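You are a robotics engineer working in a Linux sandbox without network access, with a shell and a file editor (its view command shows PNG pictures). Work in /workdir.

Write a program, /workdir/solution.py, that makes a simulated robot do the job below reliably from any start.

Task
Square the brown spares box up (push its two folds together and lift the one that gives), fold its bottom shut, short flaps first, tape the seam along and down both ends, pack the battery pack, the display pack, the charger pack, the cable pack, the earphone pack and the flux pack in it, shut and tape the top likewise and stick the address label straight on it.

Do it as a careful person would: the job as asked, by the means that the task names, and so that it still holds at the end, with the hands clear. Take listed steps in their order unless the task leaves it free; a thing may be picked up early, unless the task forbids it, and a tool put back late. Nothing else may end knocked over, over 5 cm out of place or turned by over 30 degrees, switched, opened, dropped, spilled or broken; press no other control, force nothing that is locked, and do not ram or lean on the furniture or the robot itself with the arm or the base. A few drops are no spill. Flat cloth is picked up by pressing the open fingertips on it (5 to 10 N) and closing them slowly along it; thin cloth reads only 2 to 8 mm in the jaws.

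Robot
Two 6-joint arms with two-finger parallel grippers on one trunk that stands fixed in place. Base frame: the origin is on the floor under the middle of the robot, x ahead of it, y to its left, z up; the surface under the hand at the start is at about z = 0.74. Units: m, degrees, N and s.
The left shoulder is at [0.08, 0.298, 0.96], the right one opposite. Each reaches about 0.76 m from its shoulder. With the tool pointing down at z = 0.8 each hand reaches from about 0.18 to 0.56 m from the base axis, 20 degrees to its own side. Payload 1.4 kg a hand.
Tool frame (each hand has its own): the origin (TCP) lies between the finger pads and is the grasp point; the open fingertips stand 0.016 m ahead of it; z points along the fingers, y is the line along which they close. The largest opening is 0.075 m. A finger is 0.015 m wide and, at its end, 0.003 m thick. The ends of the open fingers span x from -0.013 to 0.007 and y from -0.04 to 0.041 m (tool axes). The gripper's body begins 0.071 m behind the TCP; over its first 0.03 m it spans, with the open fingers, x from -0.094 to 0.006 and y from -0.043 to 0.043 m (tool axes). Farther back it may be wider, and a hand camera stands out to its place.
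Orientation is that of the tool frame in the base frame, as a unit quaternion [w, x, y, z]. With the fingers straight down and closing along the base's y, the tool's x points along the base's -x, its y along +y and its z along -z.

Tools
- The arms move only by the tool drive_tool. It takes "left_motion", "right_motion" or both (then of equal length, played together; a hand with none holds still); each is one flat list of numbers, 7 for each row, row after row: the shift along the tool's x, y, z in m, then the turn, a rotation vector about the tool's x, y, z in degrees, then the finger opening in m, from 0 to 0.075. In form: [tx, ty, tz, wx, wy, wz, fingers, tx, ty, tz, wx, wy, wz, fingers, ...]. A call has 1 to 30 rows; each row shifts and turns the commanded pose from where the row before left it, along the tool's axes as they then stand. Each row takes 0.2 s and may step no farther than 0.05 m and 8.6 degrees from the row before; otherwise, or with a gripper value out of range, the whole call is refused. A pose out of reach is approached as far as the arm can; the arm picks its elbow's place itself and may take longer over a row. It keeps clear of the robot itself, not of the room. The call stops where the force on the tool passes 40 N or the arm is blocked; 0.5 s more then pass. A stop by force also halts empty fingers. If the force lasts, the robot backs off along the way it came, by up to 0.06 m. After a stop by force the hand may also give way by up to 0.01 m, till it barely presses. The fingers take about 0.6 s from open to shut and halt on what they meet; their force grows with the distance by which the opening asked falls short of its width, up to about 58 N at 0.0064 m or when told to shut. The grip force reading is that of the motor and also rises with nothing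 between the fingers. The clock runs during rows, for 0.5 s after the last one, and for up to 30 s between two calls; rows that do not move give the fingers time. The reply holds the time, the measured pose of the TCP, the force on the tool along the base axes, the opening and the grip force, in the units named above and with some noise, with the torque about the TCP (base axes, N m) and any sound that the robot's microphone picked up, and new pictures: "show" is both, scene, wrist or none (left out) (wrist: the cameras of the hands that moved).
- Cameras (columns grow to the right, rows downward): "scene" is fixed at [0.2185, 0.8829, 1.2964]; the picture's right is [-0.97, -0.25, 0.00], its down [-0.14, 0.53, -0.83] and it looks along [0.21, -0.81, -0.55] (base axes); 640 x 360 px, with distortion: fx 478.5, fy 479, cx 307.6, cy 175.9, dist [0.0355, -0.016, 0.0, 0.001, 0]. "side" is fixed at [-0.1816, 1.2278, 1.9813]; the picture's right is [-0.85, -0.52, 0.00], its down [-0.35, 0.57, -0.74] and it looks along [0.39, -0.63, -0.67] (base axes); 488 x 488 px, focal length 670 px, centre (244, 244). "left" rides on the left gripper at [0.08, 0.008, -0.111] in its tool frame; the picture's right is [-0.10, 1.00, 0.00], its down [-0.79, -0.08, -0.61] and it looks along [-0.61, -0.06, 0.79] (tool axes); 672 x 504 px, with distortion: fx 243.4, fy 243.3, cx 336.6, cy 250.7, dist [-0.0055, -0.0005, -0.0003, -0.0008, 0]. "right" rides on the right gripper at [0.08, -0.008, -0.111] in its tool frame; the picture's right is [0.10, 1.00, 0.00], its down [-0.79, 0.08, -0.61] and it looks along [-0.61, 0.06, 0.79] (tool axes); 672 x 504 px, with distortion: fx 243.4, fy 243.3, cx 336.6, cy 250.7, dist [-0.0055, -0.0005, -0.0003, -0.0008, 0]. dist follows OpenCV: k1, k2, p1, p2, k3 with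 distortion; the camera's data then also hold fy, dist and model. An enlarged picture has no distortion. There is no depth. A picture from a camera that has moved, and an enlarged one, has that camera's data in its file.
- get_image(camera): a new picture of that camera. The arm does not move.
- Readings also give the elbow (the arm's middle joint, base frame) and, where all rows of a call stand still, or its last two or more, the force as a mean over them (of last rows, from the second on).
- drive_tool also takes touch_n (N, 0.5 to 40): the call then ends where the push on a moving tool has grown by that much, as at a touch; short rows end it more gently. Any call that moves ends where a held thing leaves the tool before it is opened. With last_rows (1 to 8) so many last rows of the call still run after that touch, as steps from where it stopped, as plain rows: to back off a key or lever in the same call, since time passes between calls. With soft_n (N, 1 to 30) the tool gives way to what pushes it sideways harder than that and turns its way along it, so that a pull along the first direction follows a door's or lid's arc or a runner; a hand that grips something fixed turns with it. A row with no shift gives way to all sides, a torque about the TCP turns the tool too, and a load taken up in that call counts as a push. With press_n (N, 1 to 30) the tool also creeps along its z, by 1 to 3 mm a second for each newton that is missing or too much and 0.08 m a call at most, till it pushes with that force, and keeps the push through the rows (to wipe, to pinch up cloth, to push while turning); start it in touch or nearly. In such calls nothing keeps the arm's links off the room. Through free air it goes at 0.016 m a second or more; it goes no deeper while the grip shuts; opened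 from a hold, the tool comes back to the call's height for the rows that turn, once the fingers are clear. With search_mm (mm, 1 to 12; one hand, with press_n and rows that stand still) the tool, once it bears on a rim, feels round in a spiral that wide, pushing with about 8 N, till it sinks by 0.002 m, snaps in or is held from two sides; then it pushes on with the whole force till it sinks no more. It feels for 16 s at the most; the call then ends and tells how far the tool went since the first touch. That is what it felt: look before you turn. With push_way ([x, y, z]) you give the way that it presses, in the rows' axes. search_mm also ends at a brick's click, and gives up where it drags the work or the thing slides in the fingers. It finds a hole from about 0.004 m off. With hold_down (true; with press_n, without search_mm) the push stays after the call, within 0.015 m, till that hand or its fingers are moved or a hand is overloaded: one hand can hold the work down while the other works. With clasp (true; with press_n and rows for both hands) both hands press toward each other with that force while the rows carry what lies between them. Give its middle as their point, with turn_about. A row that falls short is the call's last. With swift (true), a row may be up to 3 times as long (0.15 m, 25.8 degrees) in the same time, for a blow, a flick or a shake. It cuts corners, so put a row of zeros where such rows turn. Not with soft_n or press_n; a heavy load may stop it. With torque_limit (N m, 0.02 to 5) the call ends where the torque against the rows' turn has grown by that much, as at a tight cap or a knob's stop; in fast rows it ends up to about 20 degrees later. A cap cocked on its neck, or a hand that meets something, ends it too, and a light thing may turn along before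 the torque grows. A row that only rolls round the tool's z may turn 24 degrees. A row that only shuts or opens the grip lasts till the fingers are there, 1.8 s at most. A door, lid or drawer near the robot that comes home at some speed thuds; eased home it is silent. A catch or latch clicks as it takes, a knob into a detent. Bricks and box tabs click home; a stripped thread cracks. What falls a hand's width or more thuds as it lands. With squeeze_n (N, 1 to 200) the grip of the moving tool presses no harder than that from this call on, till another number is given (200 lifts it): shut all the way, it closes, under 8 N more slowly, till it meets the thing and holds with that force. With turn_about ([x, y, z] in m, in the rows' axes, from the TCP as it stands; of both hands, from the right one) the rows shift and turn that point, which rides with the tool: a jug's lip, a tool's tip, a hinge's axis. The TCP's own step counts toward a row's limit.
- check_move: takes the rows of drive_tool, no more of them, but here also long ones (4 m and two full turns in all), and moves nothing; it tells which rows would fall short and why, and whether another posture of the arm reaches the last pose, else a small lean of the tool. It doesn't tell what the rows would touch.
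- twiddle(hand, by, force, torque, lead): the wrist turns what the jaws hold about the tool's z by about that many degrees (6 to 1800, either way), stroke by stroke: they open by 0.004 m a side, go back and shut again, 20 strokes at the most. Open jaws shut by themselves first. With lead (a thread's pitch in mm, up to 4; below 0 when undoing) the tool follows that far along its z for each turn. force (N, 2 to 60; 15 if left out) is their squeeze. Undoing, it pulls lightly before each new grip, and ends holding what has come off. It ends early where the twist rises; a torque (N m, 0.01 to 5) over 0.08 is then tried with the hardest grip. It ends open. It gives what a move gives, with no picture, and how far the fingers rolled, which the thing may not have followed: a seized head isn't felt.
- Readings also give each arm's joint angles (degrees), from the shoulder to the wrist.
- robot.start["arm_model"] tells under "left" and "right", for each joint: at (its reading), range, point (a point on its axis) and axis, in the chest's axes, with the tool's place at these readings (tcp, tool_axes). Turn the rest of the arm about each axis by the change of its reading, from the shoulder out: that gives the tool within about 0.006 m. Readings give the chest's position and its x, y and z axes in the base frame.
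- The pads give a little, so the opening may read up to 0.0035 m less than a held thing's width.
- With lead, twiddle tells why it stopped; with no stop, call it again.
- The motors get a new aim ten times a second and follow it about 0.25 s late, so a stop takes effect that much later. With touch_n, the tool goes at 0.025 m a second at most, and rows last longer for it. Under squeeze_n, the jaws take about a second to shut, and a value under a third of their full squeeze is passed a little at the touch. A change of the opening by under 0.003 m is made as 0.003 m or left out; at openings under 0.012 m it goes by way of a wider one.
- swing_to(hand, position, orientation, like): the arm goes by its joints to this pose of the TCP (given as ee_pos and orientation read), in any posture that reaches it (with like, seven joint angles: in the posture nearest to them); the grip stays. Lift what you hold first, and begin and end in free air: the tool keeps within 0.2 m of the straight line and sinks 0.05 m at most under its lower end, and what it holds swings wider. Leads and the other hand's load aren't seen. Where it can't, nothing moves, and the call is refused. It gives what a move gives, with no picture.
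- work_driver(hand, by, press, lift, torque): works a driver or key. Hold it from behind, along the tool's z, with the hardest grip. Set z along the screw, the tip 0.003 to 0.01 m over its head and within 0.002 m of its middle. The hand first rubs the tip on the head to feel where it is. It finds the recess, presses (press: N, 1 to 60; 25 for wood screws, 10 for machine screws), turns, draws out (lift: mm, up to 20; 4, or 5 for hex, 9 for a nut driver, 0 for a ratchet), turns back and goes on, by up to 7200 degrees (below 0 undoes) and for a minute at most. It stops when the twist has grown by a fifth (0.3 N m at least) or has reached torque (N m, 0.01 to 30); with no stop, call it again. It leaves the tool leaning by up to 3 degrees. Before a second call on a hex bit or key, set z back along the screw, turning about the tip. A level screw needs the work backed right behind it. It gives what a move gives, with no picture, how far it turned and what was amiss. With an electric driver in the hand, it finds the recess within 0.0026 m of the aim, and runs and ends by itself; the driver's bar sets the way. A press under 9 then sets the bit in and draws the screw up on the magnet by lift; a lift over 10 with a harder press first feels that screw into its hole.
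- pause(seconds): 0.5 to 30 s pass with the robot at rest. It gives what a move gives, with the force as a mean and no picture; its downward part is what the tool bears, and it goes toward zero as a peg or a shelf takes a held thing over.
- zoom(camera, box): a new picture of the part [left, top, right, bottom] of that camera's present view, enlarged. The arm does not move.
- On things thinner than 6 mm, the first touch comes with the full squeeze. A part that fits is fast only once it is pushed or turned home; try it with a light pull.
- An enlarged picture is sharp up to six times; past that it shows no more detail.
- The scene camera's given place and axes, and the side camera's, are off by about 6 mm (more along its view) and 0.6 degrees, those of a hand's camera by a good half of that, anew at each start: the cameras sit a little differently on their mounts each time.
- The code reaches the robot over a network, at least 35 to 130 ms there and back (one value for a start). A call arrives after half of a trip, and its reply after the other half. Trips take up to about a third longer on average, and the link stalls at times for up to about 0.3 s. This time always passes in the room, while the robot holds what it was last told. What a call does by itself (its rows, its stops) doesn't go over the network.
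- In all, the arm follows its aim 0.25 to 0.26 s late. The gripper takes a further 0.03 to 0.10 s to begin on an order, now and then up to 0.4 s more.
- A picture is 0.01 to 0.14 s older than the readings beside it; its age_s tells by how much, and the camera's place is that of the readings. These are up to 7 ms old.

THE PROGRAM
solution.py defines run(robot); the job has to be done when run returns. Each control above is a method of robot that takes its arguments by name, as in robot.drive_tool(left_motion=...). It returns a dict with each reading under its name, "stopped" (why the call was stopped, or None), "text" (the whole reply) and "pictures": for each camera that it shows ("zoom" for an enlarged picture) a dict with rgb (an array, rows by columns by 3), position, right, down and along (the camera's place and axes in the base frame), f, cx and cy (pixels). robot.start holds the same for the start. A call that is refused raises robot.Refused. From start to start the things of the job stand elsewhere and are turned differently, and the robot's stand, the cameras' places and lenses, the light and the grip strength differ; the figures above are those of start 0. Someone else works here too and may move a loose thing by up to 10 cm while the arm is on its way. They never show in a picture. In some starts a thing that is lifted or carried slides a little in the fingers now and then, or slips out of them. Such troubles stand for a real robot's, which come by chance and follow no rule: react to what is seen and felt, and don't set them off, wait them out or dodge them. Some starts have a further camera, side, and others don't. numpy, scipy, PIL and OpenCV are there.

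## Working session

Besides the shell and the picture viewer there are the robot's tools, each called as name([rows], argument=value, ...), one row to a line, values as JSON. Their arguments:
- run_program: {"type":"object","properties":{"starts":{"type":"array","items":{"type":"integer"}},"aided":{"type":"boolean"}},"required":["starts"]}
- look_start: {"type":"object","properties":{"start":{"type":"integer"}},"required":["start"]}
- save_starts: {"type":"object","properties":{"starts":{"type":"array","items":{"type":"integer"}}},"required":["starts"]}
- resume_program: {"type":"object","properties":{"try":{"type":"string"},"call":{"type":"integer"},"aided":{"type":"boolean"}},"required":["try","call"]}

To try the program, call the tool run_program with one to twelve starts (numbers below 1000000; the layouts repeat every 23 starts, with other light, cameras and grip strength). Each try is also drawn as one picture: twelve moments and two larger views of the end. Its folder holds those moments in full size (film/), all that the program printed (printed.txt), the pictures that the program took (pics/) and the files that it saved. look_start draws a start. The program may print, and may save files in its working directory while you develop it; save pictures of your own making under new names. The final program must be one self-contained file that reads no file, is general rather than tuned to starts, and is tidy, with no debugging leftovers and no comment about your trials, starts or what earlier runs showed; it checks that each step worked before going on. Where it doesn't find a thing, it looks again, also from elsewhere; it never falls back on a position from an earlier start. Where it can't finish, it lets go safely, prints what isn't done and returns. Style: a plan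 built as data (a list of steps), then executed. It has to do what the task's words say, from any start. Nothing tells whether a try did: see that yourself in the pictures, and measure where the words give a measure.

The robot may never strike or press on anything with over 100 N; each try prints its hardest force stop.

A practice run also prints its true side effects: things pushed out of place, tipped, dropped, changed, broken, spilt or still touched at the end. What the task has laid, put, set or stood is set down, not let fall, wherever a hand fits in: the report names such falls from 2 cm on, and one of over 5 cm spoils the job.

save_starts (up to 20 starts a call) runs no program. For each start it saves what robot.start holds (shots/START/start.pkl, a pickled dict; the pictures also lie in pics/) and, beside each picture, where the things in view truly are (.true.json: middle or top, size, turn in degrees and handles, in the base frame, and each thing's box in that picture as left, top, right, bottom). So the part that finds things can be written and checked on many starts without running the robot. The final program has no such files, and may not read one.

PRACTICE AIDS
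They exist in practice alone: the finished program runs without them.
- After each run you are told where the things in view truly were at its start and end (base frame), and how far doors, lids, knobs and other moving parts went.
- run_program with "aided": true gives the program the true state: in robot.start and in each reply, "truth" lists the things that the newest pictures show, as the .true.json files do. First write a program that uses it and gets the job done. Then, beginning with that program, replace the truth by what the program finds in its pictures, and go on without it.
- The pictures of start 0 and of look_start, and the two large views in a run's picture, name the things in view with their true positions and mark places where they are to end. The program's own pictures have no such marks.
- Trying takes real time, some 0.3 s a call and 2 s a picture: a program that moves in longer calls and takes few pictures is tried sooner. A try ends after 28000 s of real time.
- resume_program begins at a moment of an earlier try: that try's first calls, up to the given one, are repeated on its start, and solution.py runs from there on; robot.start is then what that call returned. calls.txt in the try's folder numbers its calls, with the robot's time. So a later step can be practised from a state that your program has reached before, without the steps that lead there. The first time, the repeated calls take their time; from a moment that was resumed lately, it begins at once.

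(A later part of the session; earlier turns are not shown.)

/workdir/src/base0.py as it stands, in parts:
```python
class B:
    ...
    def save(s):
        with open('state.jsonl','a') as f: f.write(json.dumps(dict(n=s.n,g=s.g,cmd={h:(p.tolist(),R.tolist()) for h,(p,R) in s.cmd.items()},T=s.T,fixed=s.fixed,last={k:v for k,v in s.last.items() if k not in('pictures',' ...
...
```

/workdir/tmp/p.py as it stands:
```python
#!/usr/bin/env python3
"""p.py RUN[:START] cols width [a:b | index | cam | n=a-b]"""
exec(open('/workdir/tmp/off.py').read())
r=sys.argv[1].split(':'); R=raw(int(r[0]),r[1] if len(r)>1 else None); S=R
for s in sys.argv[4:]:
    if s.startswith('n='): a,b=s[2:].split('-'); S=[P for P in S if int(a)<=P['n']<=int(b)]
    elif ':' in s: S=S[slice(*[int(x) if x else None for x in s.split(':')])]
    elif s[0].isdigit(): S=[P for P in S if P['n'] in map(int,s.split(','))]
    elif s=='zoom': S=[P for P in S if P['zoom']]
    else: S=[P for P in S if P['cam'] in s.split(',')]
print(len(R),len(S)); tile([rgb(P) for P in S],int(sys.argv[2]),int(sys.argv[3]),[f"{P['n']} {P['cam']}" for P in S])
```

```bash
cd /workdir && cat > tmp/fe.py <<'EOF'
import sys,glob
from PIL import Image, ImageDraw
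run=sys.argv[1]
ds=sorted(glob.glob(f'runs/{run}_start*'),key=lambda d:int(d.split('start')[1]))
W,H=330,230
cols=4
im=Image.new('RGB',(cols*W,((len(ds)+cols-1)//cols)*H))
for i,d in enumerate(ds):
    f=sorted(glob.glob(d+'/film/11_*.png'))[0]
    a=Image.open(f).convert('RGB')
    a=a.resize((W,int(a.size[1]*W/a.size[0])))
    im.paste(a,((i%cols)*W,(i//cols)*H))
    ImageDraw.Draw(im).text(((i%cols)*W+3,(i//cols)*H+3),d.split('start')[1],fill='yellow')
im.save('tmp/m.png')
print(Image.open(f).size)
EOF
python3 tmp/fe.py 103; wc -l solution.py; grep -n "" runs/103_start114/calls.txt | sed -n 115,132p | cut -c1-220; grep -n "FORCE\|STOP\|stop" runs/103_start114/log.txt | head
```

```text
(640, 400)
2192 solution.py
115:115 195.9 s get_image
116:116 200.5 s drive_tool
117:117 200.5 s get_image
118:118 205.5 s drive_tool
119:119 205.6 s get_image
120:120 210.6 s drive_tool
121:121 211.4 s swing_to
122:122 212.5 s drive_tool
123:123 212.6 s get_image
124:124 213.8 s drive_tool
125:125 215.6 s drive_tool
126:126 216.9 s drive_tool
127:127 218.9 s drive_tool
128:128 221.1 s drive_tool
129:129 221.1 s get_image
130:130 224.7 s drive_tool
131:131 224.8 s get_image
132:132 225.7 s swing_to
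40:[125] TEXT (stopped in row 7 (right hand): the force on the tool passed its limit at 40 N (the readings are from after the stop); the commanded pose is now the measured one)
370:[957] TEXT (stopped in row 6 (right hand): the held thing left the tool; the commanded pose is now the measured one)
```

View /workdir/tmp/m.png

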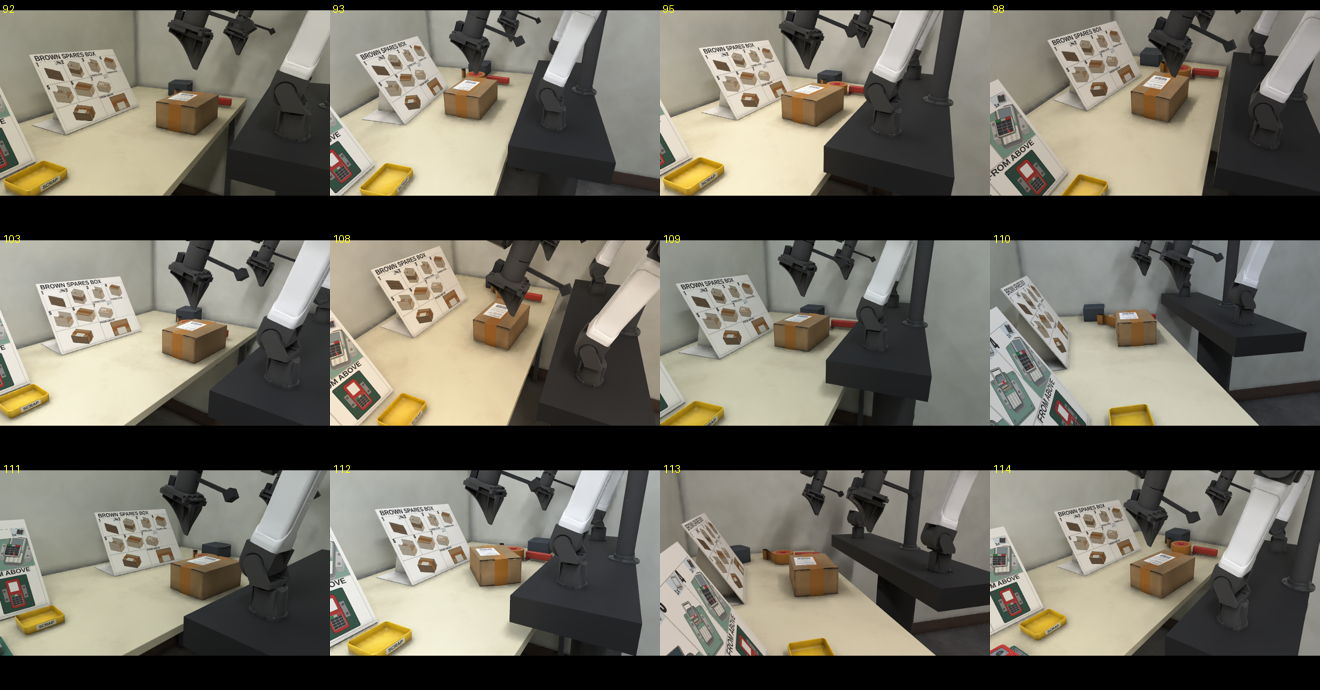

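```bash
cd /workdir && sed -n 22,50p runs/103_start114/log.txt | cut -c1-260; cat prog/d_packs.py; ls runs/103_start114/pics | sed -n 1,400p | tr '\n' ' ' | cut -c1-1500
```

```text
[73] now [0.3443 0.4948 5.952] None None
[77] find orange [0.604 0.232 90] 0.7076 [0.6079 0.2301 93.55] 1 142
[77] clear cable [0.6079 0.2301 93.55] (90 -15) [0.336 0.4 -189.6]
[83] bare 16 0
[86] pick l tip [0.592 0.233 0.758] e [2 3 2] F (6 -1.1 -0.2) g 0.0639
[99] find orange [0.332 0.412 165] 0.7214 [0.3338 0.4125 171.3] 0.9464 159
[99] now [0.3338 0.4125 171.3] None None
[103] find purple [0.628 0.064 90] 0.894 [0.631 0.06455 86.68] 0.8491 90
[103] clear flux [0.631 0.06455 86.68] None None
[103] way [[0.632 0.064] [0.612 0.108] [0.608 0.152] [0.564 0.196] [0.52 0.24] [0.5 0.284]] [0.5 0.284 0]
[107] bare 8 0
[110] dragged l tip [0.493 0.284 0.769] e [-0 -3 2] F (5.8 0.2 2) g 0
[115] find purple [0.5 0.292 105] 0.899 [0.4999 0.2905 106.4] 1 122
[115] now [0.4999 0.2905 106.4] None None
[119] find green [0.624 -0.14 45] 0.8712 [0.6232 -0.1378 52.21] 0.8636 95
[119] clear earphone [0.6232 -0.1378 52.21] None None
[119] way [[0.624 -0.136] [0.632 -0.112] [0.632 -0.08] [0.632 -0.048] [0.636 -0.016] [0.652 0.016]] [0.652 0.016 0]
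[123] bare 7 0
[125] TEXT (stopped in row 7 (right hand): the force on the tool passed its limit at 40 N (the readings are from after the stop); the commanded pose is now the measured one)
[126] dragged r tip [0.627 -0.139 0.774] e [-5 -1 1] F (4 0.4 0.1) g 0
[131] find green [0.624 -0.14 60] 0.8736 [0.624 -0.1389 54.56] 0.8814 104
[131] now [0.624 -0.1389 54.56] None None
[136] find green [0.624 -0.14 45] 0.8631 [0.6239 -0.1386 54.46] 0.8974 105
[136] clear earphone [0.6239 -0.1386 54.46] None None
[136] way [[0.624 -0.14] [0.632 -0.116] [0.632 -0.084] [0.632 -0.052] [0.632 -0.02] [0.652 0.012]] [0.652 0.016 0]
[140] bare 8 0
[143] dragged r tip [0.652 0.022 0.776] e [3 -1 4] F (7.5 2.2 0.9) g 0
[148] find green [0.644 0.024 60] 0.8513 [0.6468 0.0231 66.92] 0.9344 114
[148] now [0.6468 0.0231 66.92] None None


# ---------------------------------------------------------------- moving the packs

DRAG_REACH, PACK_TILT, PACK_DEPTH = 0.65, 9, 0.009


def pack_solid(name, pose):
    return placed(pack_shape(PACKS[name]._replace(colour=None)), *pose)[0]


def neighbours(job, name):
    return [pack_solid(*other) for other in job.packs.items() if other[0] != name]


def locate_pack(job, name):
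    pose, pack = job.packs[name], PACKS[name]
    job.packs[name] = job.sight(job.left if pose[1] > -0.03 else job.right, [pack_shape(pack)], pack.colour, pose,
                                range(0, 180, 15), job.loose & ~footprint(neighbours(job, name)))[0]
    return job.packs[name]


def still_there(job, arm, name):
    """Whether the hand, just over a pack, sees no bare table where its top should be."""
    pack, view = PACKS[name], job.picture(arm)
    top = patch(-1, 1, -1, 1, 1) * (pack.width / 2 - 0.009, pack.length / 2 - 0.009, pack.height)
    bare, visible = view.spread_out(cv2.blur(cream(*view.tints()), (9, 9)), np.array(placed([top], *job.packs[name])))
    log('bare', visible.sum(), (bare[visible] > 0.6).sum())
    return (bare[visible] > 0.6).sum() <= 0.2 * visible.sum()


def grasp_offset(name):
    """A pack is held off its middle, toward the wall that it will lie at, so that the hand fits in the box."""
    return min(0.017, PACKS[name].length / 2 - 0.01)


def pack_grasp(name, pose, turn, tilt):
    x = heading(pose[2] + turn)
    return Goal(level(pose, TABLE + PACKS[name].height - PACK_DEPTH) + grasp_offset(name) * x, frame(sin(tilt) * x - cos(tilt) * Z, x))


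def raised(goal, height):
    return goal._replace(place=goal.place + height * Z)


def reachable(arm, goal, margin=4):
    """Whether the arm gets to the goal and a little above it."""
    return arm.margin(goal) > margin and arm.margin(raised(goal, 0.03)) > margin


def find_grasp(job, name):
    """The turn and tilt with which the left hand can take a pack by its width, or None if it is too far or hemmed in."""
    pack, pose, others = PACKS[name], job.packs[name], footprint(neighbours(job, name) + job.box_outline())
    jaws = brick(grasp_offset(name) - 0.016, grasp_offset(name) + 0.012, -pack.width / 2 - 0.016, pack.width / 2 + 0.016, 0, 0)
    turns = [turn for turn in (90, -90, 0, 180)[:2 if pack.length > pack.width else 4]
             if not (others & footprint(placed([jaws], *pose + turn * Z))).any()]
    for tilt in (9, 3, 15, -3, -9, 21, -15, 27, -21):
        goals = {turn: pack_grasp(name, pose, turn, tilt) for turn in turns}
        good = [turn for turn in turns if reachable(job.left, goals[turn])]
        if good:
            return min(good, key=lambda turn: abs(job.left.solve(goals[turn])[5])), tilt
    return None


def obstacles(job, name):
    """Everything that a pack could run into."""
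    return footprint(neighbours(job, name) + placed(GUN_OUTLINE, *job.gun) + job.box_outline()) | job.fixed


def holds(arm, name):
    return -0.007 < arm.width - PACKS[name].width < 0.004


def pick_up(job, name, turn, tilt):
    """Takes a pack from the table with the left hand. False if it is not held."""
    body, arm = job.body, job.left
    goal = pack_grasp(name, job.packs[name], turn, tilt)._replace(opening=PACKS[name].width + 0.022)
    over = job.hover({arm: goal}) and body.reach(arm, raised(goal, 0.03), 0.03) < 0.012
    if over and still_there(job, arm, name) and body.reach(arm, goal) < 0.006:
        rep('pick', arm)
        if body.grip(arm, 0, squeeze_n=14) and holds(arm, name):
            body.move({arm: raised(goal, 0.03)._replace(opening=0)}, 0.015)
            if holds(arm, name) and job.rise(arm) and holds(arm, name):
                job.carried = name, job.packs[name], turn, tilt
                return True
    rep('MISSED', arm)
    body.grip(arm, goal.opening, squeeze_n=200)
    job.rise(arm)
    return False


def set_down(job, name, pose, turn, tilt):
    body, arm, goal = job.body, job.left, pack_grasp(name, pose, turn, tilt)
    job.hover({arm: goal})
    if holds(arm, name):
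        body.move({arm: raised(goal, 0.02)})
        body.move({arm: raised(goal, -0.002)}, 0.008)
    body.grip(arm, PACKS[name].width + 0.018, squeeze_n=200)
    job.rise(arm)
    job.packs[name], job.carried = pose, None


def free_place(job, name, zone, turn, tilt):
    """A pose outside the zone where the held pack can be set down and taken up again, or None."""
    room = distance_to(obstacles(job, name) | ~job.loose)
    barred = (room < 0.052) | (distance_to(zone) < 0.054) | (range_from(job.left.shoulder) > 0.49)
    cost = np.abs(GRID[..., 0] - 0.3) - 0.3 * np.minimum(GRID[..., 1], 0.5) - 6 * np.minimum(room, 0.07) + 9 * barred
    for _ in range(12):
        cell = np.unravel_index(cost.argmin(), cost.shape)
        if cost[cell] > 5:
            break
        for roll in (60, -60, 90, -90, 30, -30, 0):
            pose = vec(*GRID[cell][:2], yaw_of(job.left.shoulder - GRID[cell]) + roll - turn)
            if all(reachable(job.left, pack_grasp(name, pose, turn, angle), 6) for angle in (tilt, PACK_TILT)):
                return pose
        cost += 9 * (range_from(GRID[cell]) < 0.02)
    return None


def drag_way(job, name, zone):
    """A way for a pack out of the zone, if possible to where the left hand can take it."""
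    taken, outline = obstacles(job, name), footprint([pack_solid(name, (*GRID[14, 14, :2], job.packs[name][2]))], 0, (29, 29))
    gap = distance_to(cv2.dilate(taken.astype(np.uint8), outline.astype(np.uint8)) > 0)
    reach = [range_from(arm.shoulder) for arm in job.arms]
    toll = 1 + 12 * ramp(gap, 0.02, 0) + 40 * (gap == 0) + 1000 * (distance_to(job.fixed) < 0.025) + 100 * (np.minimum(*reach) > DRAG_REACH)
    prize = 80 * (reach[0] > 0.455) + 100 * reach[0] + 150 * ramp(gap, 0.03, 0.01) + 1e5 * ((distance_to(zone) < 0.054) | (reach[0] > DRAG_REACH))
    return route(toll, prize + 1000 * ((GRID[..., 0] < 0.27) | (range_from(job.packs[name]) < 0.025)), job.packs[name])


def slide(body, paths, press):
    """Presses fingertips on something and takes it along their paths."""
    body.move({arm: path[0] for arm, path in paths.items()}, 0.006)
    pressed = {}
    for arm, path in paths.items():
        pulls = [0.45 * (b.place - a.place) / max(norm(b.place - a.place), 0.005) for a, b in zip(path, path[1:])]
        pressed[arm] = [goal._replace(force=press * (pull - Z)) for goal, pull in zip(path[:1] + path + path[-1:], [0, 0] + pulls + pulls[-1:])]
    body.play(pressed)
    body.move({arm: path[-1]._replace(place=arm.at()) for arm, path in paths.items()}, rows=2)


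def drag(job, name, way):
    """Slides a pack along a way, or as far along it as one arm reaches, with a fingertip on its top."""
    ranges = {arm: np.linalg.norm((way - arm.shoulder) * FLAT, axis=1) for arm in job.arms}
    reach = max(DRAG_REACH + 0.035, min(ranges[arm][0] for arm in job.arms) + 0.01)
    arm, way = max(((arm, way[np.cumprod(ranges[arm] < reach) > 0]) for arm in job.arms), key=lambda part: len(part[1]))
    if reach > 0.77:
        raise Trouble(f'the {name} pack is out of reach')
    places = way[np.linspace(0, len(way) - 1, len(way) // 3 + 2).astype(int)] + (TABLE + PACKS[name].height) * Z
    paths = [[Goal(p, arm.lean(p + 0.015 * Z, -Z, side * cross(Z, p - arm.shoulder), most=2.2), 0) for p in places] for side in (-arm.side, arm.side)]
    path = max(paths, key=lambda path: min(min(arm.margin(goal) for goal in path), 3))
    log('way', way[::max(len(way) // 5, 1), :2], way[-1])
    job.park(*(other for other in job.arms if other is not arm and other.at()[1] * other.side < 0.2))
    if job.hover({arm: path[0]}) and job.body.move({arm: raised(path[0], 0.018)}) and still_there(job, arm, name):
        slide(job.body, {arm: path}, 7)
        rep('dragged', arm)
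        job.packs[name] = vec(*arm.at()[:2], job.packs[name][2])
    job.rise(arm)


def clear_zone(job, zone):
    """Moves the packs out of a part of the table."""
    misses = dict.fromkeys(PACKS, 0)
    for _ in range(20):
        inside = [name for name, pose in job.packs.items() if (footprint([pack_solid(name, pose)]) & zone).any()]
        if not inside:
            return
        name = min(inside, key=lambda name: norm(job.packs[name][:2] - job.left.shoulder[:2]))
        if not (footprint([pack_solid(name, locate_pack(job, name))]) & zone).any():
            continue
        grasp = find_grasp(job, name)
        place = grasp and free_place(job, name, zone, *grasp)
        log('clear', name, job.packs[name], grasp, place)
        if place is None or misses[name] % 3 == 2:
            drag(job, name, drag_way(job, name, zone))
        elif pick_up(job, name, *grasp):
            set_down(job, name, place, *grasp)
        misses[name] += 1
        locate_pack(job, name)
        log('now', job.packs[name], DEV['T'].get(name + ' pack', {}).get('centre'), DEV['T'].get(name + ' pack', {}).get('tilt'))
    raise Trouble('the packs are still in the way')
000_left.json 000_left.png 000_right.json 000_right.png 000_scene.json 000_scene.png 000_side.json 000_side.png 004_left.json 004_left.png 005_right.json 005_right.png 008_left.json 008_left.png 009_right.json 009_right.png 011_left.json 011_left.png 012_right.json 012_right.png 015_left.json 015_left.png 016_right.json 016_right.png 018_left.json 018_left.png 019_right.json 019_right.png 022_left.json 022_left.png 023_right.json 023_right.png 025_left.json 025_left.png 026_right.json 026_right.png 029_left.json 029_left.png 030_right.json 030_right.png 032_left.json 032_left.png 033_right.json 033_right.png 036_left.json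 036_left.png 037_right.json 037_right.png 039_left.json 039_left.png 040_right.json 040_right.png 043_left.json 043_left.png 044_right.json 044_right.png 048_left.json 048_left.png 049_right.json 049_right.png 051_left.json 051_left.png 052_right.json 052_right.png 055_left.json 055_left.png 056_right.json 056_right.png 059_left.json 059_left.png 062_left.json 062_left.png 069_left.json 069_left.png 086_left.json 086_left.png 089_left.json 089_left.png 091_left.json 091_left.png 093_left.json 093_left.png 1003_right.json 1003_right.png 1005_right.json 1005_right.png 1009_right.json 1009_right.png 100_left.json 100_left.png 1015_right.json 1015_right.png 1026_left.json 1026_left.png 1027_right.json 1027_right.png 1029_left.json 1029_left.png 1030_right.json 1030_right.png 1034_right.json 1034_right.png 1036_right.json 1036_right.png 1038_right.json 1038_right
```

```bash
cd /workdir && python3 tmp/p.py 103:114 3 440 n=119-141 && cat prog/a_arm.py
```

```text
244 7
"""Sets up the brown spares box, packs it, tapes it shut and labels it.

The job is the list PLAN at the end of this file. All places are measured with the two hand
cameras, by fitting the outlines of known shapes. Units are metres, degrees and newtons.
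"""
from collections import namedtuple
from functools import partial
from itertools import product

import cv2
import numpy as np
from scipy.spatial.transform import Rotation

# ---------------------------------------------------------------- geometry

X, Y, Z = np.eye(3)
FLAT = X + Y
TABLE = 0.74


class Trouble(Exception):
    """A step did not work."""


def vec(*numbers):
    return np.array(numbers, float)


def norm(v):
    return float(np.linalg.norm(v))


def unit(v):
    return np.asarray(v, float) / norm(v)


def cross(a, b):
    return vec(a[1] * b[2] - a[2] * b[1], a[2] * b[0] - a[0] * b[2], a[0] * b[1] - a[1] * b[0])


def sin(angle):
    return np.sin(np.radians(angle))


def cos(angle):
    return np.cos(np.radians(angle))


def atan(y, x):
    return np.degrees(np.arctan2(y, x))


def wrap(angle, period=360):
    return (angle + period / 2) % period - period / 2


def heading(yaw):
    return vec(cos(yaw), sin(yaw), 0)


def yaw_of(v):
    return atan(v[1], v[0])


def level(point, z):
    return vec(point[0], point[1], z)


def rotation(turn):
    turn = np.radians(turn)
    return cv2.Rodrigues(turn)[0] if turn.ndim == 1 else Rotation.from_rotvec(turn).as_matrix()


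def turn_of(matrix):
    return np.degrees(Rotation.from_matrix(matrix).as_rotvec())


def frame(z, x):
    """The orientation with this z axis whose x axis is nearest to x."""
    z = unit(z)
    x = unit(x - z * (x @ z))
    return np.column_stack([x, cross(z, x), z])


# ---------------------------------------------------------------- the arms

LOW = vec(-148, -88, 2, -88, 2, -118)
HIGH = vec(173, 118, 175, 88, 178, 118)
REST = vec(0, 0, 90, 0, 90, 0)
LINKS = np.array([(0.02, 0, 0), (0, 0, 0.264), (0.245, 0, 0.06), (0.074, 0, 0), (0, 0, 0), (0.1663, 0, -0.044)])
FRICTION = vec(0.24, 0.95, 0.76, 1.06, 1.0, 0.71)
STIFFNESS = np.radians(vec(80, 80, 80, 10, 10, 10))
# How far off the joints' zeros, the camera's turn and shift, and the shoulder's turn and shift may be.
DOUBT = vec(0.6, 0.6, 0.7, 2.5, 2.5, 3, 0.4, 0.4, 0.3, 0.004, 0.0025, 0.005, 0.5, 0.7, 0.1, 0.008, 0.005, 0.004)
TIP = vec(0, 0, 0.016)
OPEN = 0.075
HULL = np.array([TIP, (0.105, 0, -0.11), (-0.094, 0.045, -0.06), (-0.094, -0.045, -0.06), (0, 0.06, -0.06), (0, -0.06, -0.06)])
CLEAR, LOW_CLEAR = 0.955, 0.855
DECK = vec(-1, -0.435, 0), vec(0.165, 0.435, 0.865)
HOUSING = np.array([*product((0.08, 0.105), (-0.018, 0.018), (-0.138, -0.108)), *product((-0.094, 0.007), (-0.043, 0.043), (-0.087, -0.06))])

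Goal = namedtuple('Goal', 'place axes opening force point', defaults=(None, None, TIP))
Goal.__doc__ = 'Where a point of the tool is to be, with the tool axes, the opening and the force that it exerts.'


class Arm:
    """One arm: its kinematics, its calibration and what it was last told."""

    def __init__(self, name, side):
        self.name, self.side = name, side
        self.shoulder = vec(0.06, 0.3 * side, 0.96)
        self.errors, self.doubt, self.stand = np.zeros(len(DOUBT)), np.diag(DOUBT), np.eye(3)
        self.reading = self.sent = self.wanted = None
        self.opening = self.width = OPEN
        self.load, self.bulk, self.cast = None, HULL, np.zeros(3)

    def ideal(self):
        return Arm(self.name, self.side)

    def correct(self, change, doubt):
        self.errors, self.doubt = self.errors + change, doubt
        self.stand, self.shoulder = rotation(self.errors[12:15]), self.shoulder + change[15:]

    def chain(self, angles):
        """The joints' places and axes, the TCP and the tool axes."""
        s = -self.side
        place, axes, points, lines = self.shoulder, self.stand, [], []
        for axis, angle, link in zip((s * Z, Y, Y, Y, -s * Z, s * X), (angles - REST).T, LINKS):
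            points.append(place)
            lines.append(axes @ axis)
            axes = axes @ rotation(np.multiply.outer(angle, axis))
            place = place + axes @ link
        return points, lines, place, axes @ np.column_stack([-Z, Y, X])

    def forward(self, angles, point=TIP):
        place, axes = self.chain(angles)[2:]
        return place + axes @ point, axes

    def inverse(self, place, axes, point=TIP):
        """Joint angles, and the least margin to a limit (below zero: out of reach)."""
        s = -self.side
        axes = self.stand.T @ axes
        wrist = (place - self.shoulder) @ self.stand - axes @ (point + vec(0.044, 0, 0.1663))
        out = unit(wrist * FLAT)
        across, z = cross(Z, out), axes[:, 2]
        pitch, yaw = atan(-z[2], z @ out), np.degrees(np.arcsin(np.clip(z @ across, -1, 1)))
        r, h = wrist @ out - 0.02 - 0.074 * cos(pitch), wrist[2] + 0.074 * sin(pitch)
        upper, fore = 0.264, np.hypot(0.245, 0.06)
        spare = upper + fore - 0.005 - np.hypot(r, h)
        span = np.clip(np.hypot(r, h), 0.03, upper + fore - 0.004)
        lift = 90 - atan(h, r) - np.degrees(np.arccos((upper ** 2 + span ** 2 - fore ** 2) / (2 * upper * span)))
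        elbow = 180 + atan(0.06, 0.245) - np.degrees(np.arccos((upper ** 2 + fore ** 2 - span ** 2) / (2 * upper * fore)))
        up = cross(out * cos(pitch) - Z * sin(pitch), across)
        roll = atan(-axes[:, 0] @ cross(z, up), -axes[:, 0] @ up)
        angles = vec(s * yaw_of(out), lift, elbow, wrap(pitch - lift - elbow + 90), 90 - s * yaw, s * roll)
        read = angles - self.errors[:6]
        return angles, min((read - LOW).min(), (HIGH - read).min(), spare * 1000)

    def solve(self, goal):
        return self.inverse(goal.place, goal.axes, goal.point)[0]

    def margin(self, goal, wall=-1.0):
        """The degrees to a joint's limit or the millimetres to spare from the robot's trunk and the wall, whichever are fewest."""
        angles, margin = self.inverse(goal.place, goal.axes, goal.point)
        joints, _, place, axes = self.ideal().chain(angles - self.errors[:6])
        links = np.linspace(joints[2:5], [*joints[3:5], place + axes @ vec(-0.044, 0, -0.1)], 5).reshape(-1, 3)
        housing = place + HOUSING @ axes.T
        gaps = [np.linalg.norm(housing - joints[1], axis=1) - 0.07]
        for points, radius in ((links, 0.05), (housing, 0.018)):
            deck, pole = np.maximum(DECK[0] - points, points - DECK[1]).max(1), np.hypot(*points.T[:2]) - 0.09
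            gaps += [deck - radius, pole - radius, points[:, 1] - wall - radius]
        return min(margin, 1000 * np.concatenate(gaps).min())

    def lean(self, place, z, x, margin=8, most=1.0):
        """Tool axes near z and x, leant as little as lets the arm reach the place: outward, or back if it is near."""
        out, choices = (place - self.shoulder) * FLAT, []
        for k, way in product(np.arange(0, most, 0.04), (unit(out), -X)[:1 + (norm(out) < 0.45)]):
            axes = frame(unit(z) + k * way, x)
            choices.append((self.margin(Goal(place, axes)) - k, axes))
            if choices[-1][0] + k >= margin:
                return axes
        return max(choices, key=lambda choice: choice[0])[1]

    def jacobian(self, angles, point):
        points, lines, place, axes = self.chain(angles)
        return np.cross(lines, place + axes @ point - points)

    def force_for(self, shift, point=TIP):
        """The force that would move this point of the tool by that much against the soft joints."""
        lever = self.jacobian(self.wanted, point)
        return np.linalg.solve(np.radians(lever.T / STIFFNESS @ lever), shift)

    @property
    def angles(self):
        return self.reading + self.errors[:6]

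    @property
    def axes(self):
        return self.forward(self.angles)[1]

    def at(self, point=TIP):
        return self.forward(self.angles, point)[0]

    def goal(self, point=TIP):
        return Goal(*self.forward(self.wanted, point), self.opening, None, point)

    def hull(self, angles):
        place, axes = self.chain(angles)[2:]
        return place[..., None, :] + self.bulk @ np.swapaxes(axes, -1, -2)

    def arc(self, start, end, rows, floor):
        """Joint angles from start to end, with the shoulder raised where the hand would sink below the floor."""
        path, (first, last) = np.linspace(start, end, rows + 1), self.hull(np.array([start, end]))[..., 2].min(1)
        for k, row in enumerate(path):
            while self.hull(row)[:, 2].min() < min(floor, first + 0.02 * k, last + 0.02 * (rows - k)) - 0.002 and row[1] > -60:
                row[1] -= 0.5
        return [*path[1:], end]


class Body:
    """Both arms, driven in joint angles with allowance for friction, load and the wanted force."""

    def __init__(self, robot):
        self.robot = robot
        self.left, self.right = self.arms = Arm('left', 1), Arm('right', -1)
        self.reply = None
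        self.take(robot.start)
        self.settle()

    def take(self, reply):
        self.reply = reply
        for arm in self.arms:
            w, *xyz = reply[arm.name + '_orientation']
            posed = arm.ideal().inverse(vec(*reply[arm.name + '_ee_pos']), Rotation.from_quat(xyz + [w]).as_matrix(), 0 * TIP)[0]
            joints = np.delete(vec(*reply[arm.name + '_joint angles']), 2)
            arm.reading = joints + np.clip(posed - joints, -0.3, 0.3) / 2
            arm.width = reply[arm.name + '_grip_width']

    def settle(self):
        """After a stop the robot's command is the measured pose."""
        for arm in self.arms:
            arm.sent, arm.wanted = arm.reading, arm.angles

    def call(self, control, **arguments):
        reply = getattr(self.robot, control)(**arguments)
        if 'left_ee_pos' in reply:
            self.take(reply)
        return reply

    def heard(self, sound):
        return any(line.startswith('heard') and sound in line for line in self.reply['text'].split('\n'))

    def pause(self, seconds):
        self.call('pause', seconds=seconds)

    def anchor(self, arm):
        """Sends the command once as a pose, so that the rows that follow count from a known one."""
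        place, axes = arm.ideal().chain(arm.sent)[2:]
        *xyz, w = Rotation.from_matrix(axes).as_quat().tolist()
        try:
            self.call('swing_to', hand=arm.name, position=place.tolist(), orientation=[w] + xyz,
                      like=np.insert(arm.sent, 2, 0).tolist())
        except self.robot.Refused:
            pass

    def send(self, plans, **options):
        """Plays lists of (motor angles, opening), one for each arm. False if the robot stopped."""
        rows, stops = {arm: [] for arm in plans}, {arm: [arm.sent] for arm in plans}
        for stage in zip(*plans.values()):
            parts = 1
            for arm, (angles, _) in zip(plans, stage):
                (p, a), (q, b) = arm.chain(stops[arm][-1])[2:], arm.chain(angles)[2:]
                parts = max(parts, int(norm(q - p) / 0.043) + 1, int(norm(turn_of(a.T @ b)) / 7.6) + 1)
            for arm, (angles, opening) in zip(plans, stage):
                for step in np.linspace(stops[arm][-1], angles, parts + 1)[1:]:
                    (p, a), (q, b) = arm.chain(stops[arm][-1])[2:], arm.chain(step)[2:]
                    rows[arm].append([*(a.T @ (q - p)), *turn_of(a.T @ b), opening])
                    stops[arm].append(step)
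        count = len(next(iter(rows.values())))
        for first in range(0, count, 30):
            last = min(first + 30, count)
            for arm in plans:
                options[arm.name + '_motion'] = np.ravel(rows[arm][first:last]).tolist()
                arm.sent, arm.opening = stops[arm][last], rows[arm][last - 1][6]
            if self.call('drive_tool', **options)['stopped']:
                self.settle()
                return False
        return True

    def drive(self, paths):
        """Plays lists of (true joint angles, goal or None), one for each arm."""
        plans = {}
        for arm, path in paths.items():
            at, lead, opening, plans[arm] = arm.angles, np.zeros(6), arm.opening, []
            for angles, goal in path:
                moving = np.abs(angles - at) > 0.08
                lead, at = np.where(moving, FRICTION * np.sign(angles - at), lead), np.where(moving, angles, at)
                motors = angles + lead - arm.errors[:6]
                if arm.load:
                    motors += arm.jacobian(angles, arm.load[1]) @ (arm.load[0] * Z) / STIFFNESS
                if goal and goal.force is not None:
                    motors += arm.jacobian(angles, goal.point) @ goal.force / STIFFNESS
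                if goal and goal.opening is not None:
                    opening = float(np.clip(goal.opening, 0, OPEN))
                plans[arm].append((np.clip(motors, LOW + 0.3, HIGH - 0.3), opening))
            arm.wanted = path[-1][0]
        return self.send(plans)

    def play(self, paths):
        """Plays lists of goals, one row for each goal."""
        return self.drive({arm: [(arm.solve(goal), goal) for goal in path] for arm, path in paths.items()})

    def move(self, goals, step=0.03, rows=1):
        """Goes straight to the goals."""
        starts = {arm: arm.goal(goal.point) for arm, goal in goals.items()}
        turns = {arm: turn_of(starts[arm].axes.T @ goal.axes) for arm, goal in goals.items()}
        for arm, goal in goals.items():
            rows = max(rows, int(norm(goal.place - starts[arm].place) / step) + 1, int(norm(turns[arm]) / 7) + 1)
        return self.play({arm: [goal._replace(place=starts[arm].place * (1 - k) + goal.place * k,
                                              axes=starts[arm].axes @ rotation(turns[arm] * k))
                                for k in np.linspace(0, 1, rows + 1)[1:]] for arm, goal in goals.items()})

    def reach(self, arm, goal, step=0.012):
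        """Goes straight to the goal and makes up for what friction leaves. Tells how far off the hand stays."""
        aim = goal.place
        for _ in range(3):
            going = self.move({arm: goal._replace(place=aim)}, step, 2)
            miss = arm.at(goal.point) - goal.place
            if not going or not 0.0025 < norm(miss) < 0.014:
                break
            aim = aim - 0.5 * miss
        return norm(miss)

    def swing(self, targets, floor=CLEAR):
        """Goes by the joints to these angles, keeping the hands above the floor between the ends."""
        rows = max(int(np.abs(angles - arm.wanted).max() / 6) + 2 for arm, angles in targets.items())
        return self.drive({arm: [(row, None) for row in arm.arc(arm.wanted, angles, rows, floor)] for arm, angles in targets.items()})

    def rise(self, *arms, height=CLEAR + 0.01):
        """Lifts the hands straight up, out of everything on the table."""
        paths = {}
        for arm in arms:
            place, axes = arm.forward(arm.wanted)
            if arm.hull(arm.wanted)[:, 2].min() < height - 0.012:
                places = np.linspace(place, level(place, max(height, place[2] + 0.01)), 8)[1:]
                paths[arm] = [Goal(p, arm.lean(p, axes[:, 2], axes[:, 0], 2)) for p in places]
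        done = not paths or self.play(paths)
        for arm in arms:
            if done and np.abs(arm.sent - arm.reading).max() > 2.2:
                self.anchor(arm)
        return done

    def hover(self, goals, height=CLEAR + 0.01):
        """Brings the hands over their goals, clear of everything on the table."""
        self.rise(*goals, height=height)
        targets = {}
        for arm, goal in goals.items():
            over = level(goal.place + goal.axes @ (TIP - goal.point), max(height, goal.place[2]))
            targets[arm] = arm.inverse(over, arm.lean(over, goal.axes[:, 2], goal.axes[:, 0]))[0]
            if goal.opening is not None:
                arm.opening = goal.opening
        done = self.swing(targets, height - 0.01)
        for arm in goals if done else ():
            self.anchor(arm)
        return done

    def grip(self, arm, opening, **options):
        return self.send({arm: [(arm.sent, float(np.clip(opening, 0, OPEN)))] * 2}, **options)
```

View /workdir/tmp/m.png

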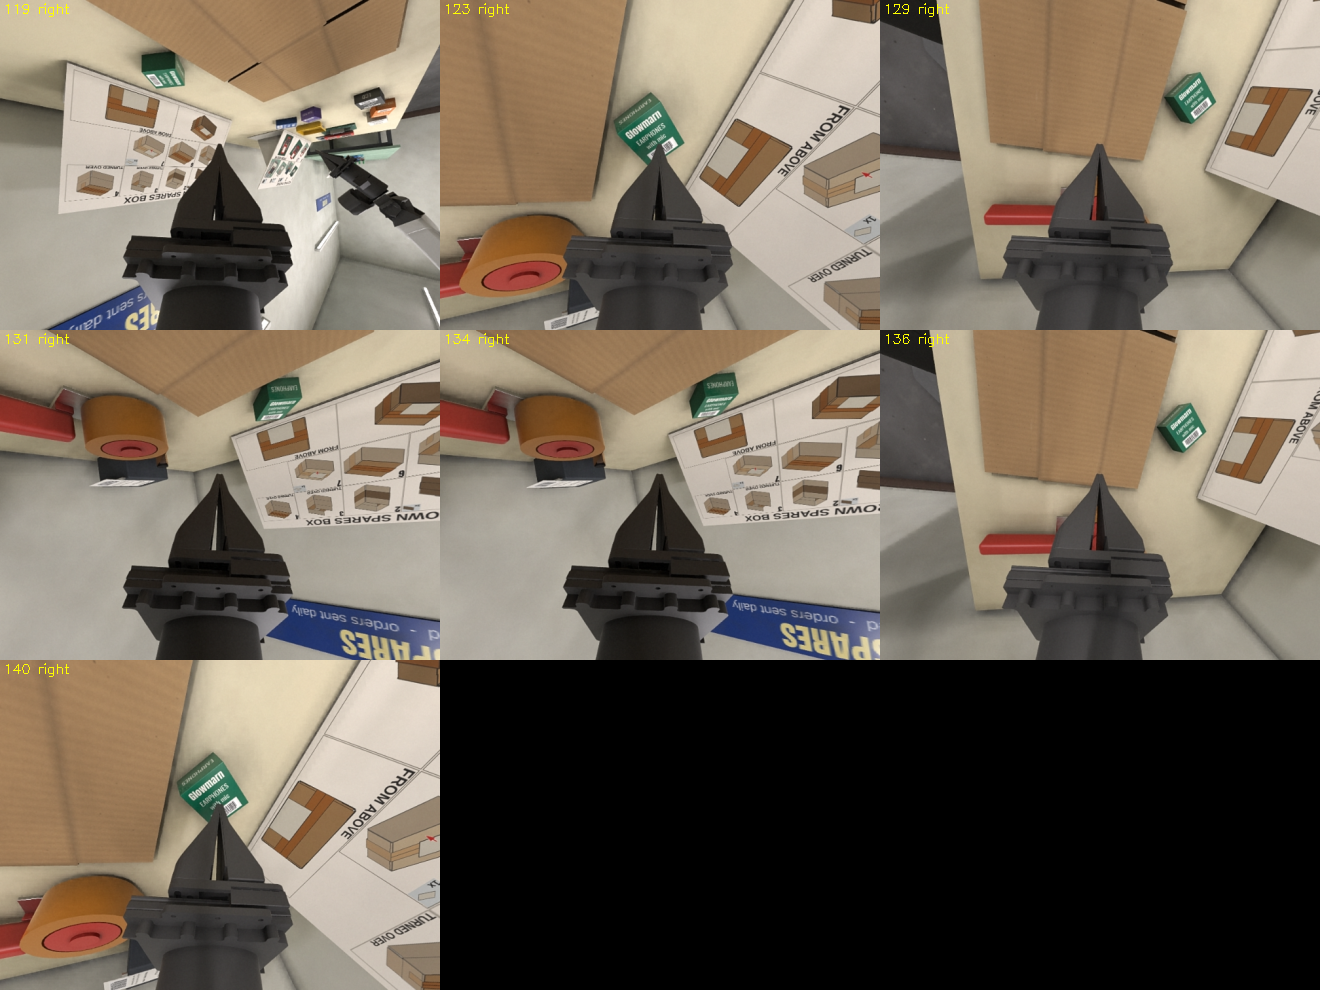

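```bash
cd /workdir && grep -n "^# -----" solution.py; sed -n '/^# -.* the job/,/^# -.* moving the packs/p' solution.py | head -420
```

```text
14:# ---------------------------------------------------------------- geometry
85:# ---------------------------------------------------------------- the arms
371:# ---------------------------------------------------------------- pictures
560:# ---------------------------------------------------------------- shapes and colours
749:# ---------------------------------------------------------------- the job
881:# ---------------------------------------------------------------- moving the packs
1054:# ---------------------------------------------------------------- squaring the box up
1336:# ---------------------------------------------------------------- folding the flaps
1467:# ---------------------------------------------------------------- handling the tape gun
1674:# ---------------------------------------------------------------- taping
1876:# ---------------------------------------------------------------- turning the box over and packing it
1997:# ---------------------------------------------------------------- the label
# ---------------------------------------------------------------- the job


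class Job:
    """What is known about the things on the table, and the ways to look at them."""

    def __init__(self, robot):
        self.body = Body(robot)
        self.left, self.right = self.arms = self.body.arms
        self.stock = {arm: Viewpoints(arm) for arm in self.arms}
        self.survey = []
        self.box = self.middle = self.grip = self.carried = None
        self.flaps, self.floor = np.zeros(8), LOW_CLEAR

    def box_outline(self):
        return box_shape(self.middle, self.flaps, *self.box)

    def picture(self, arm):
        return View(arm, self.body.call('get_image', camera=arm.name)['pictures'][arm.name])

    def look(self, targets, avoid=(), floor=None):
        """Takes each hand to where it sees its points, and a picture there."""
        floor = floor or self.floor
        self.body.rise(*targets, height=floor + 0.01)
        self.body.swing({arm: self.stock[arm].best(points, floor, avoid=[view.reading for view in avoid if view.arm is arm])
                         for arm, points in targets.items()}, floor)
        return [self.picture(arm) for arm in targets]

    def hover(self, goals):
        return self.body.hover(goals, self.floor + 0.01)

    def rise(self, *arms):
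        return self.body.rise(*arms, height=self.floor + 0.01)

    def park(self, *arms):
        """Takes the hands up and out to their own sides."""
        if arms:
            self.hover({arm: Goal(vec(0.3, 0.28 * arm.side, 0.98), frame(0.35 * X - Z, -X)) for arm in arms})

    def sight(self, arm, shapes, colour, pose, yaws, region):
        """Looks at a thing where it was last seen, and farther round if it is not there. Tells its pose and which shape it shows."""
        views = []
        for reach, leniency in ((0.04, 0), (0.13, 0), (0.13, 0), (0.3, 0), (0.13, 0.15)):
            around = patch(-reach, reach, -reach, reach) + level(pose, 0)
            for _ in range(2):
                views += self.look({arm: around}, views)
            for kind, shape in enumerate(shapes):
                found = find(views, shape, colour, region & (range_from(pose) < reach + 0.16 + leniency), yaws, leniency)
                if found is not None:
                    return found, kind
        raise Trouble('it is not where it was')


def balance(views, measure, tint):
    """Sets each camera's colour cast so that what is measured in its views has this tint, as a rule."""
    for arm in {view.arm for view in views}:
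        arm.cast = arm.cast + np.median(np.hstack([measure(view).reshape(3, -1) for view in views if view.arm is arm]), 1) - tint


def find(views, shape, colour, region, yaws, leniency=0.0):
    """The place and yaw of a thing that lies on the table within the region, or None."""
    low, high = np.concatenate(shape).min(0), np.concatenate(shape).max(0)
    body = printed(colour) if low[2] == 0 else colour
    image = plan_view(views, body, TABLE + high[2]) * region
    if body is not colour:
        tinted = cv2.GaussianBlur(plan_view(views, colour, TABLE + high[2] / 2), (0, 0), 0.015 / CELL)
        image = image * plan_view(views, body, TABLE + 0.003) * ramp(tinted, 0.05, 0.25)
    for _ in range(3):
        guess, score = find_shape(image, shape, yaws)
        turns = (0, 90) if 0 < abs((high - low) @ (X - Y)) < 0.035 else (0,)
        fit = max((align(views, lambda *pose: placed(shape, *pose), guess + turn * Z, (0.015, 0.015, 20), body, (20, 14, 8, 5, 3, 3), spacing=4)
                   for turn in turns), key=lambda fit: fit.share)
        if score > 0.15 and fit.share + leniency > np.interp(score, (0.45, 0.65), (0.6, 0.4)) and fit.count > 15:
            return fit.values
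        image = image * ~footprint(placed(shape, *guess), 0.01)
    return None


def calibrate(job):
    """Finds the flat box, and from many views of it the errors of the joints and camera mounts."""
    for arm in job.arms:
        arm.opening = 0
    views, middle = [], patch(0.2, 0.66, -0.26, 0.3)
    for _ in range(2):
        views += job.look({arm: middle for arm in job.arms}, views, CLEAR)
    balance(views, lambda view: view.tints()[:, 440:500, 300:400], GRIPPER_TINT)
    rough = find_shape(plan_view(views, brown, TABLE + 0.008), lying_tube(0, 0, 0, 2), range(-150, 30, 4))[0]
    fit = align(views, lying_tube, (*rough, 2), (0.02, 0.02, 5, 0.01), brown, (30, 22, 14, 8, 5, 3, 3))
    corners = lying_tube(*fit.values).reshape(-1, 3)
    corners = corners[cv2.convexHull(corners[:, :2].astype(np.float32), returnPoints=False)[:, 0]]
    for k in range(10):
        ends = {arm: corners[corners[:, 1] * arm.side > fit.values[1] * arm.side] for arm in job.arms}
        views += job.look({arm: corners if k < 5 else ends[arm] for arm in job.arms}, views)
    inside = placed([patch(-0.15, 0.15, -0.09, 0.09, 0.008)], *fit.values[:3])[0][None]
    balance(views, lambda view: view.tints_at(inside), CARD_TINT)
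    fit = align(views, lying_tube, fit.values, (0.02, 0.02, 5, 0.01), brown, (30, 22, 14, 8, 5))
    fit = align(views, lying_tube, fit.values, (1e-4, 1e-4, 0.02, 0.01), brown, (30, 22, 14, 8, 5, 3, 3), learn=True)
    job.survey, job.box = views, fit.values


def fixtures(job, top):
    """The cells that are off the table or under something that is not to be moved."""
    movable = [placed(pack_shape(PACKS[name]), *pose)[0] for name, pose in job.packs.items()]
    taken = (top < 0.6) & ~footprint([*movable, *lying_tube(*job.box), *placed(GUN_OUTLINE, *job.gun)], 0.025) & job.table
    return ~job.table | (GRID[..., 1] > 0.6) | (cv2.morphologyEx(taken.astype(np.uint8), cv2.MORPH_OPEN, np.ones((11, 11))) > 0)


def survey(job):
    """Looks over the table till its edges, the tape gun, the label and all packs are found."""
    views, sides = [], {job.left: patch(0.2, 0.75, 0.05, 0.6), job.right: patch(0.22, 0.78, -0.5, 0)}
    for _ in range(3):
        for _ in range(3):
            views += job.look(sides, views, CLEAR)
        seen = job.survey + views
        top = plan_view(seen, cream, TABLE)
        near, way = find_edge(top, [vec(x, 0, 0) for x in np.arange(0.11, 0.48, 0.002)], 0, 0.42)
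        side, left = find_edge(top, [near + 0.3 * way + y * Y for y in np.arange(-0.64, -0.3, 0.002)], 90, 0.27)
        job.edge, job.wall, job.depth = near[0], side[1], (GRID - near) @ way
        job.table = (job.depth > 0) & (job.depth < 0.65) & ((GRID - side) @ left > 0)
        job.gun = find(seen, GUN_SHAPE, scarlet, job.table & (GRID[..., 1] < 0.1), range(-180, 180, 8))
        job.label = find(seen, LABEL_SHAPE, white, job.table & (GRID[..., 1] < job.wall + 0.26), range(-180, 0, 10))
        if job.gun is not None and job.label is not None:
            job.loose = job.table & (job.depth < 0.5) & (GRID[..., 1] > job.wall + 0.25) & (GRID[..., 1] < 0.66)
            job.loose &= ~footprint(placed(GUN_SHAPE, *job.gun), 0.04)
            job.packs = {name: find(seen, pack_shape(pack), pack.colour, job.loose, range(0, 180, 15)) for name, pack in PACKS.items()}
            if all(pose is not None for pose in job.packs.values()):
                job.fixed = fixtures(job, top)
                return
        job.survey = []
    raise Trouble('the tape gun, the label or a pack was not found')


# ---------------------------------------------------------------- moving the packs
```

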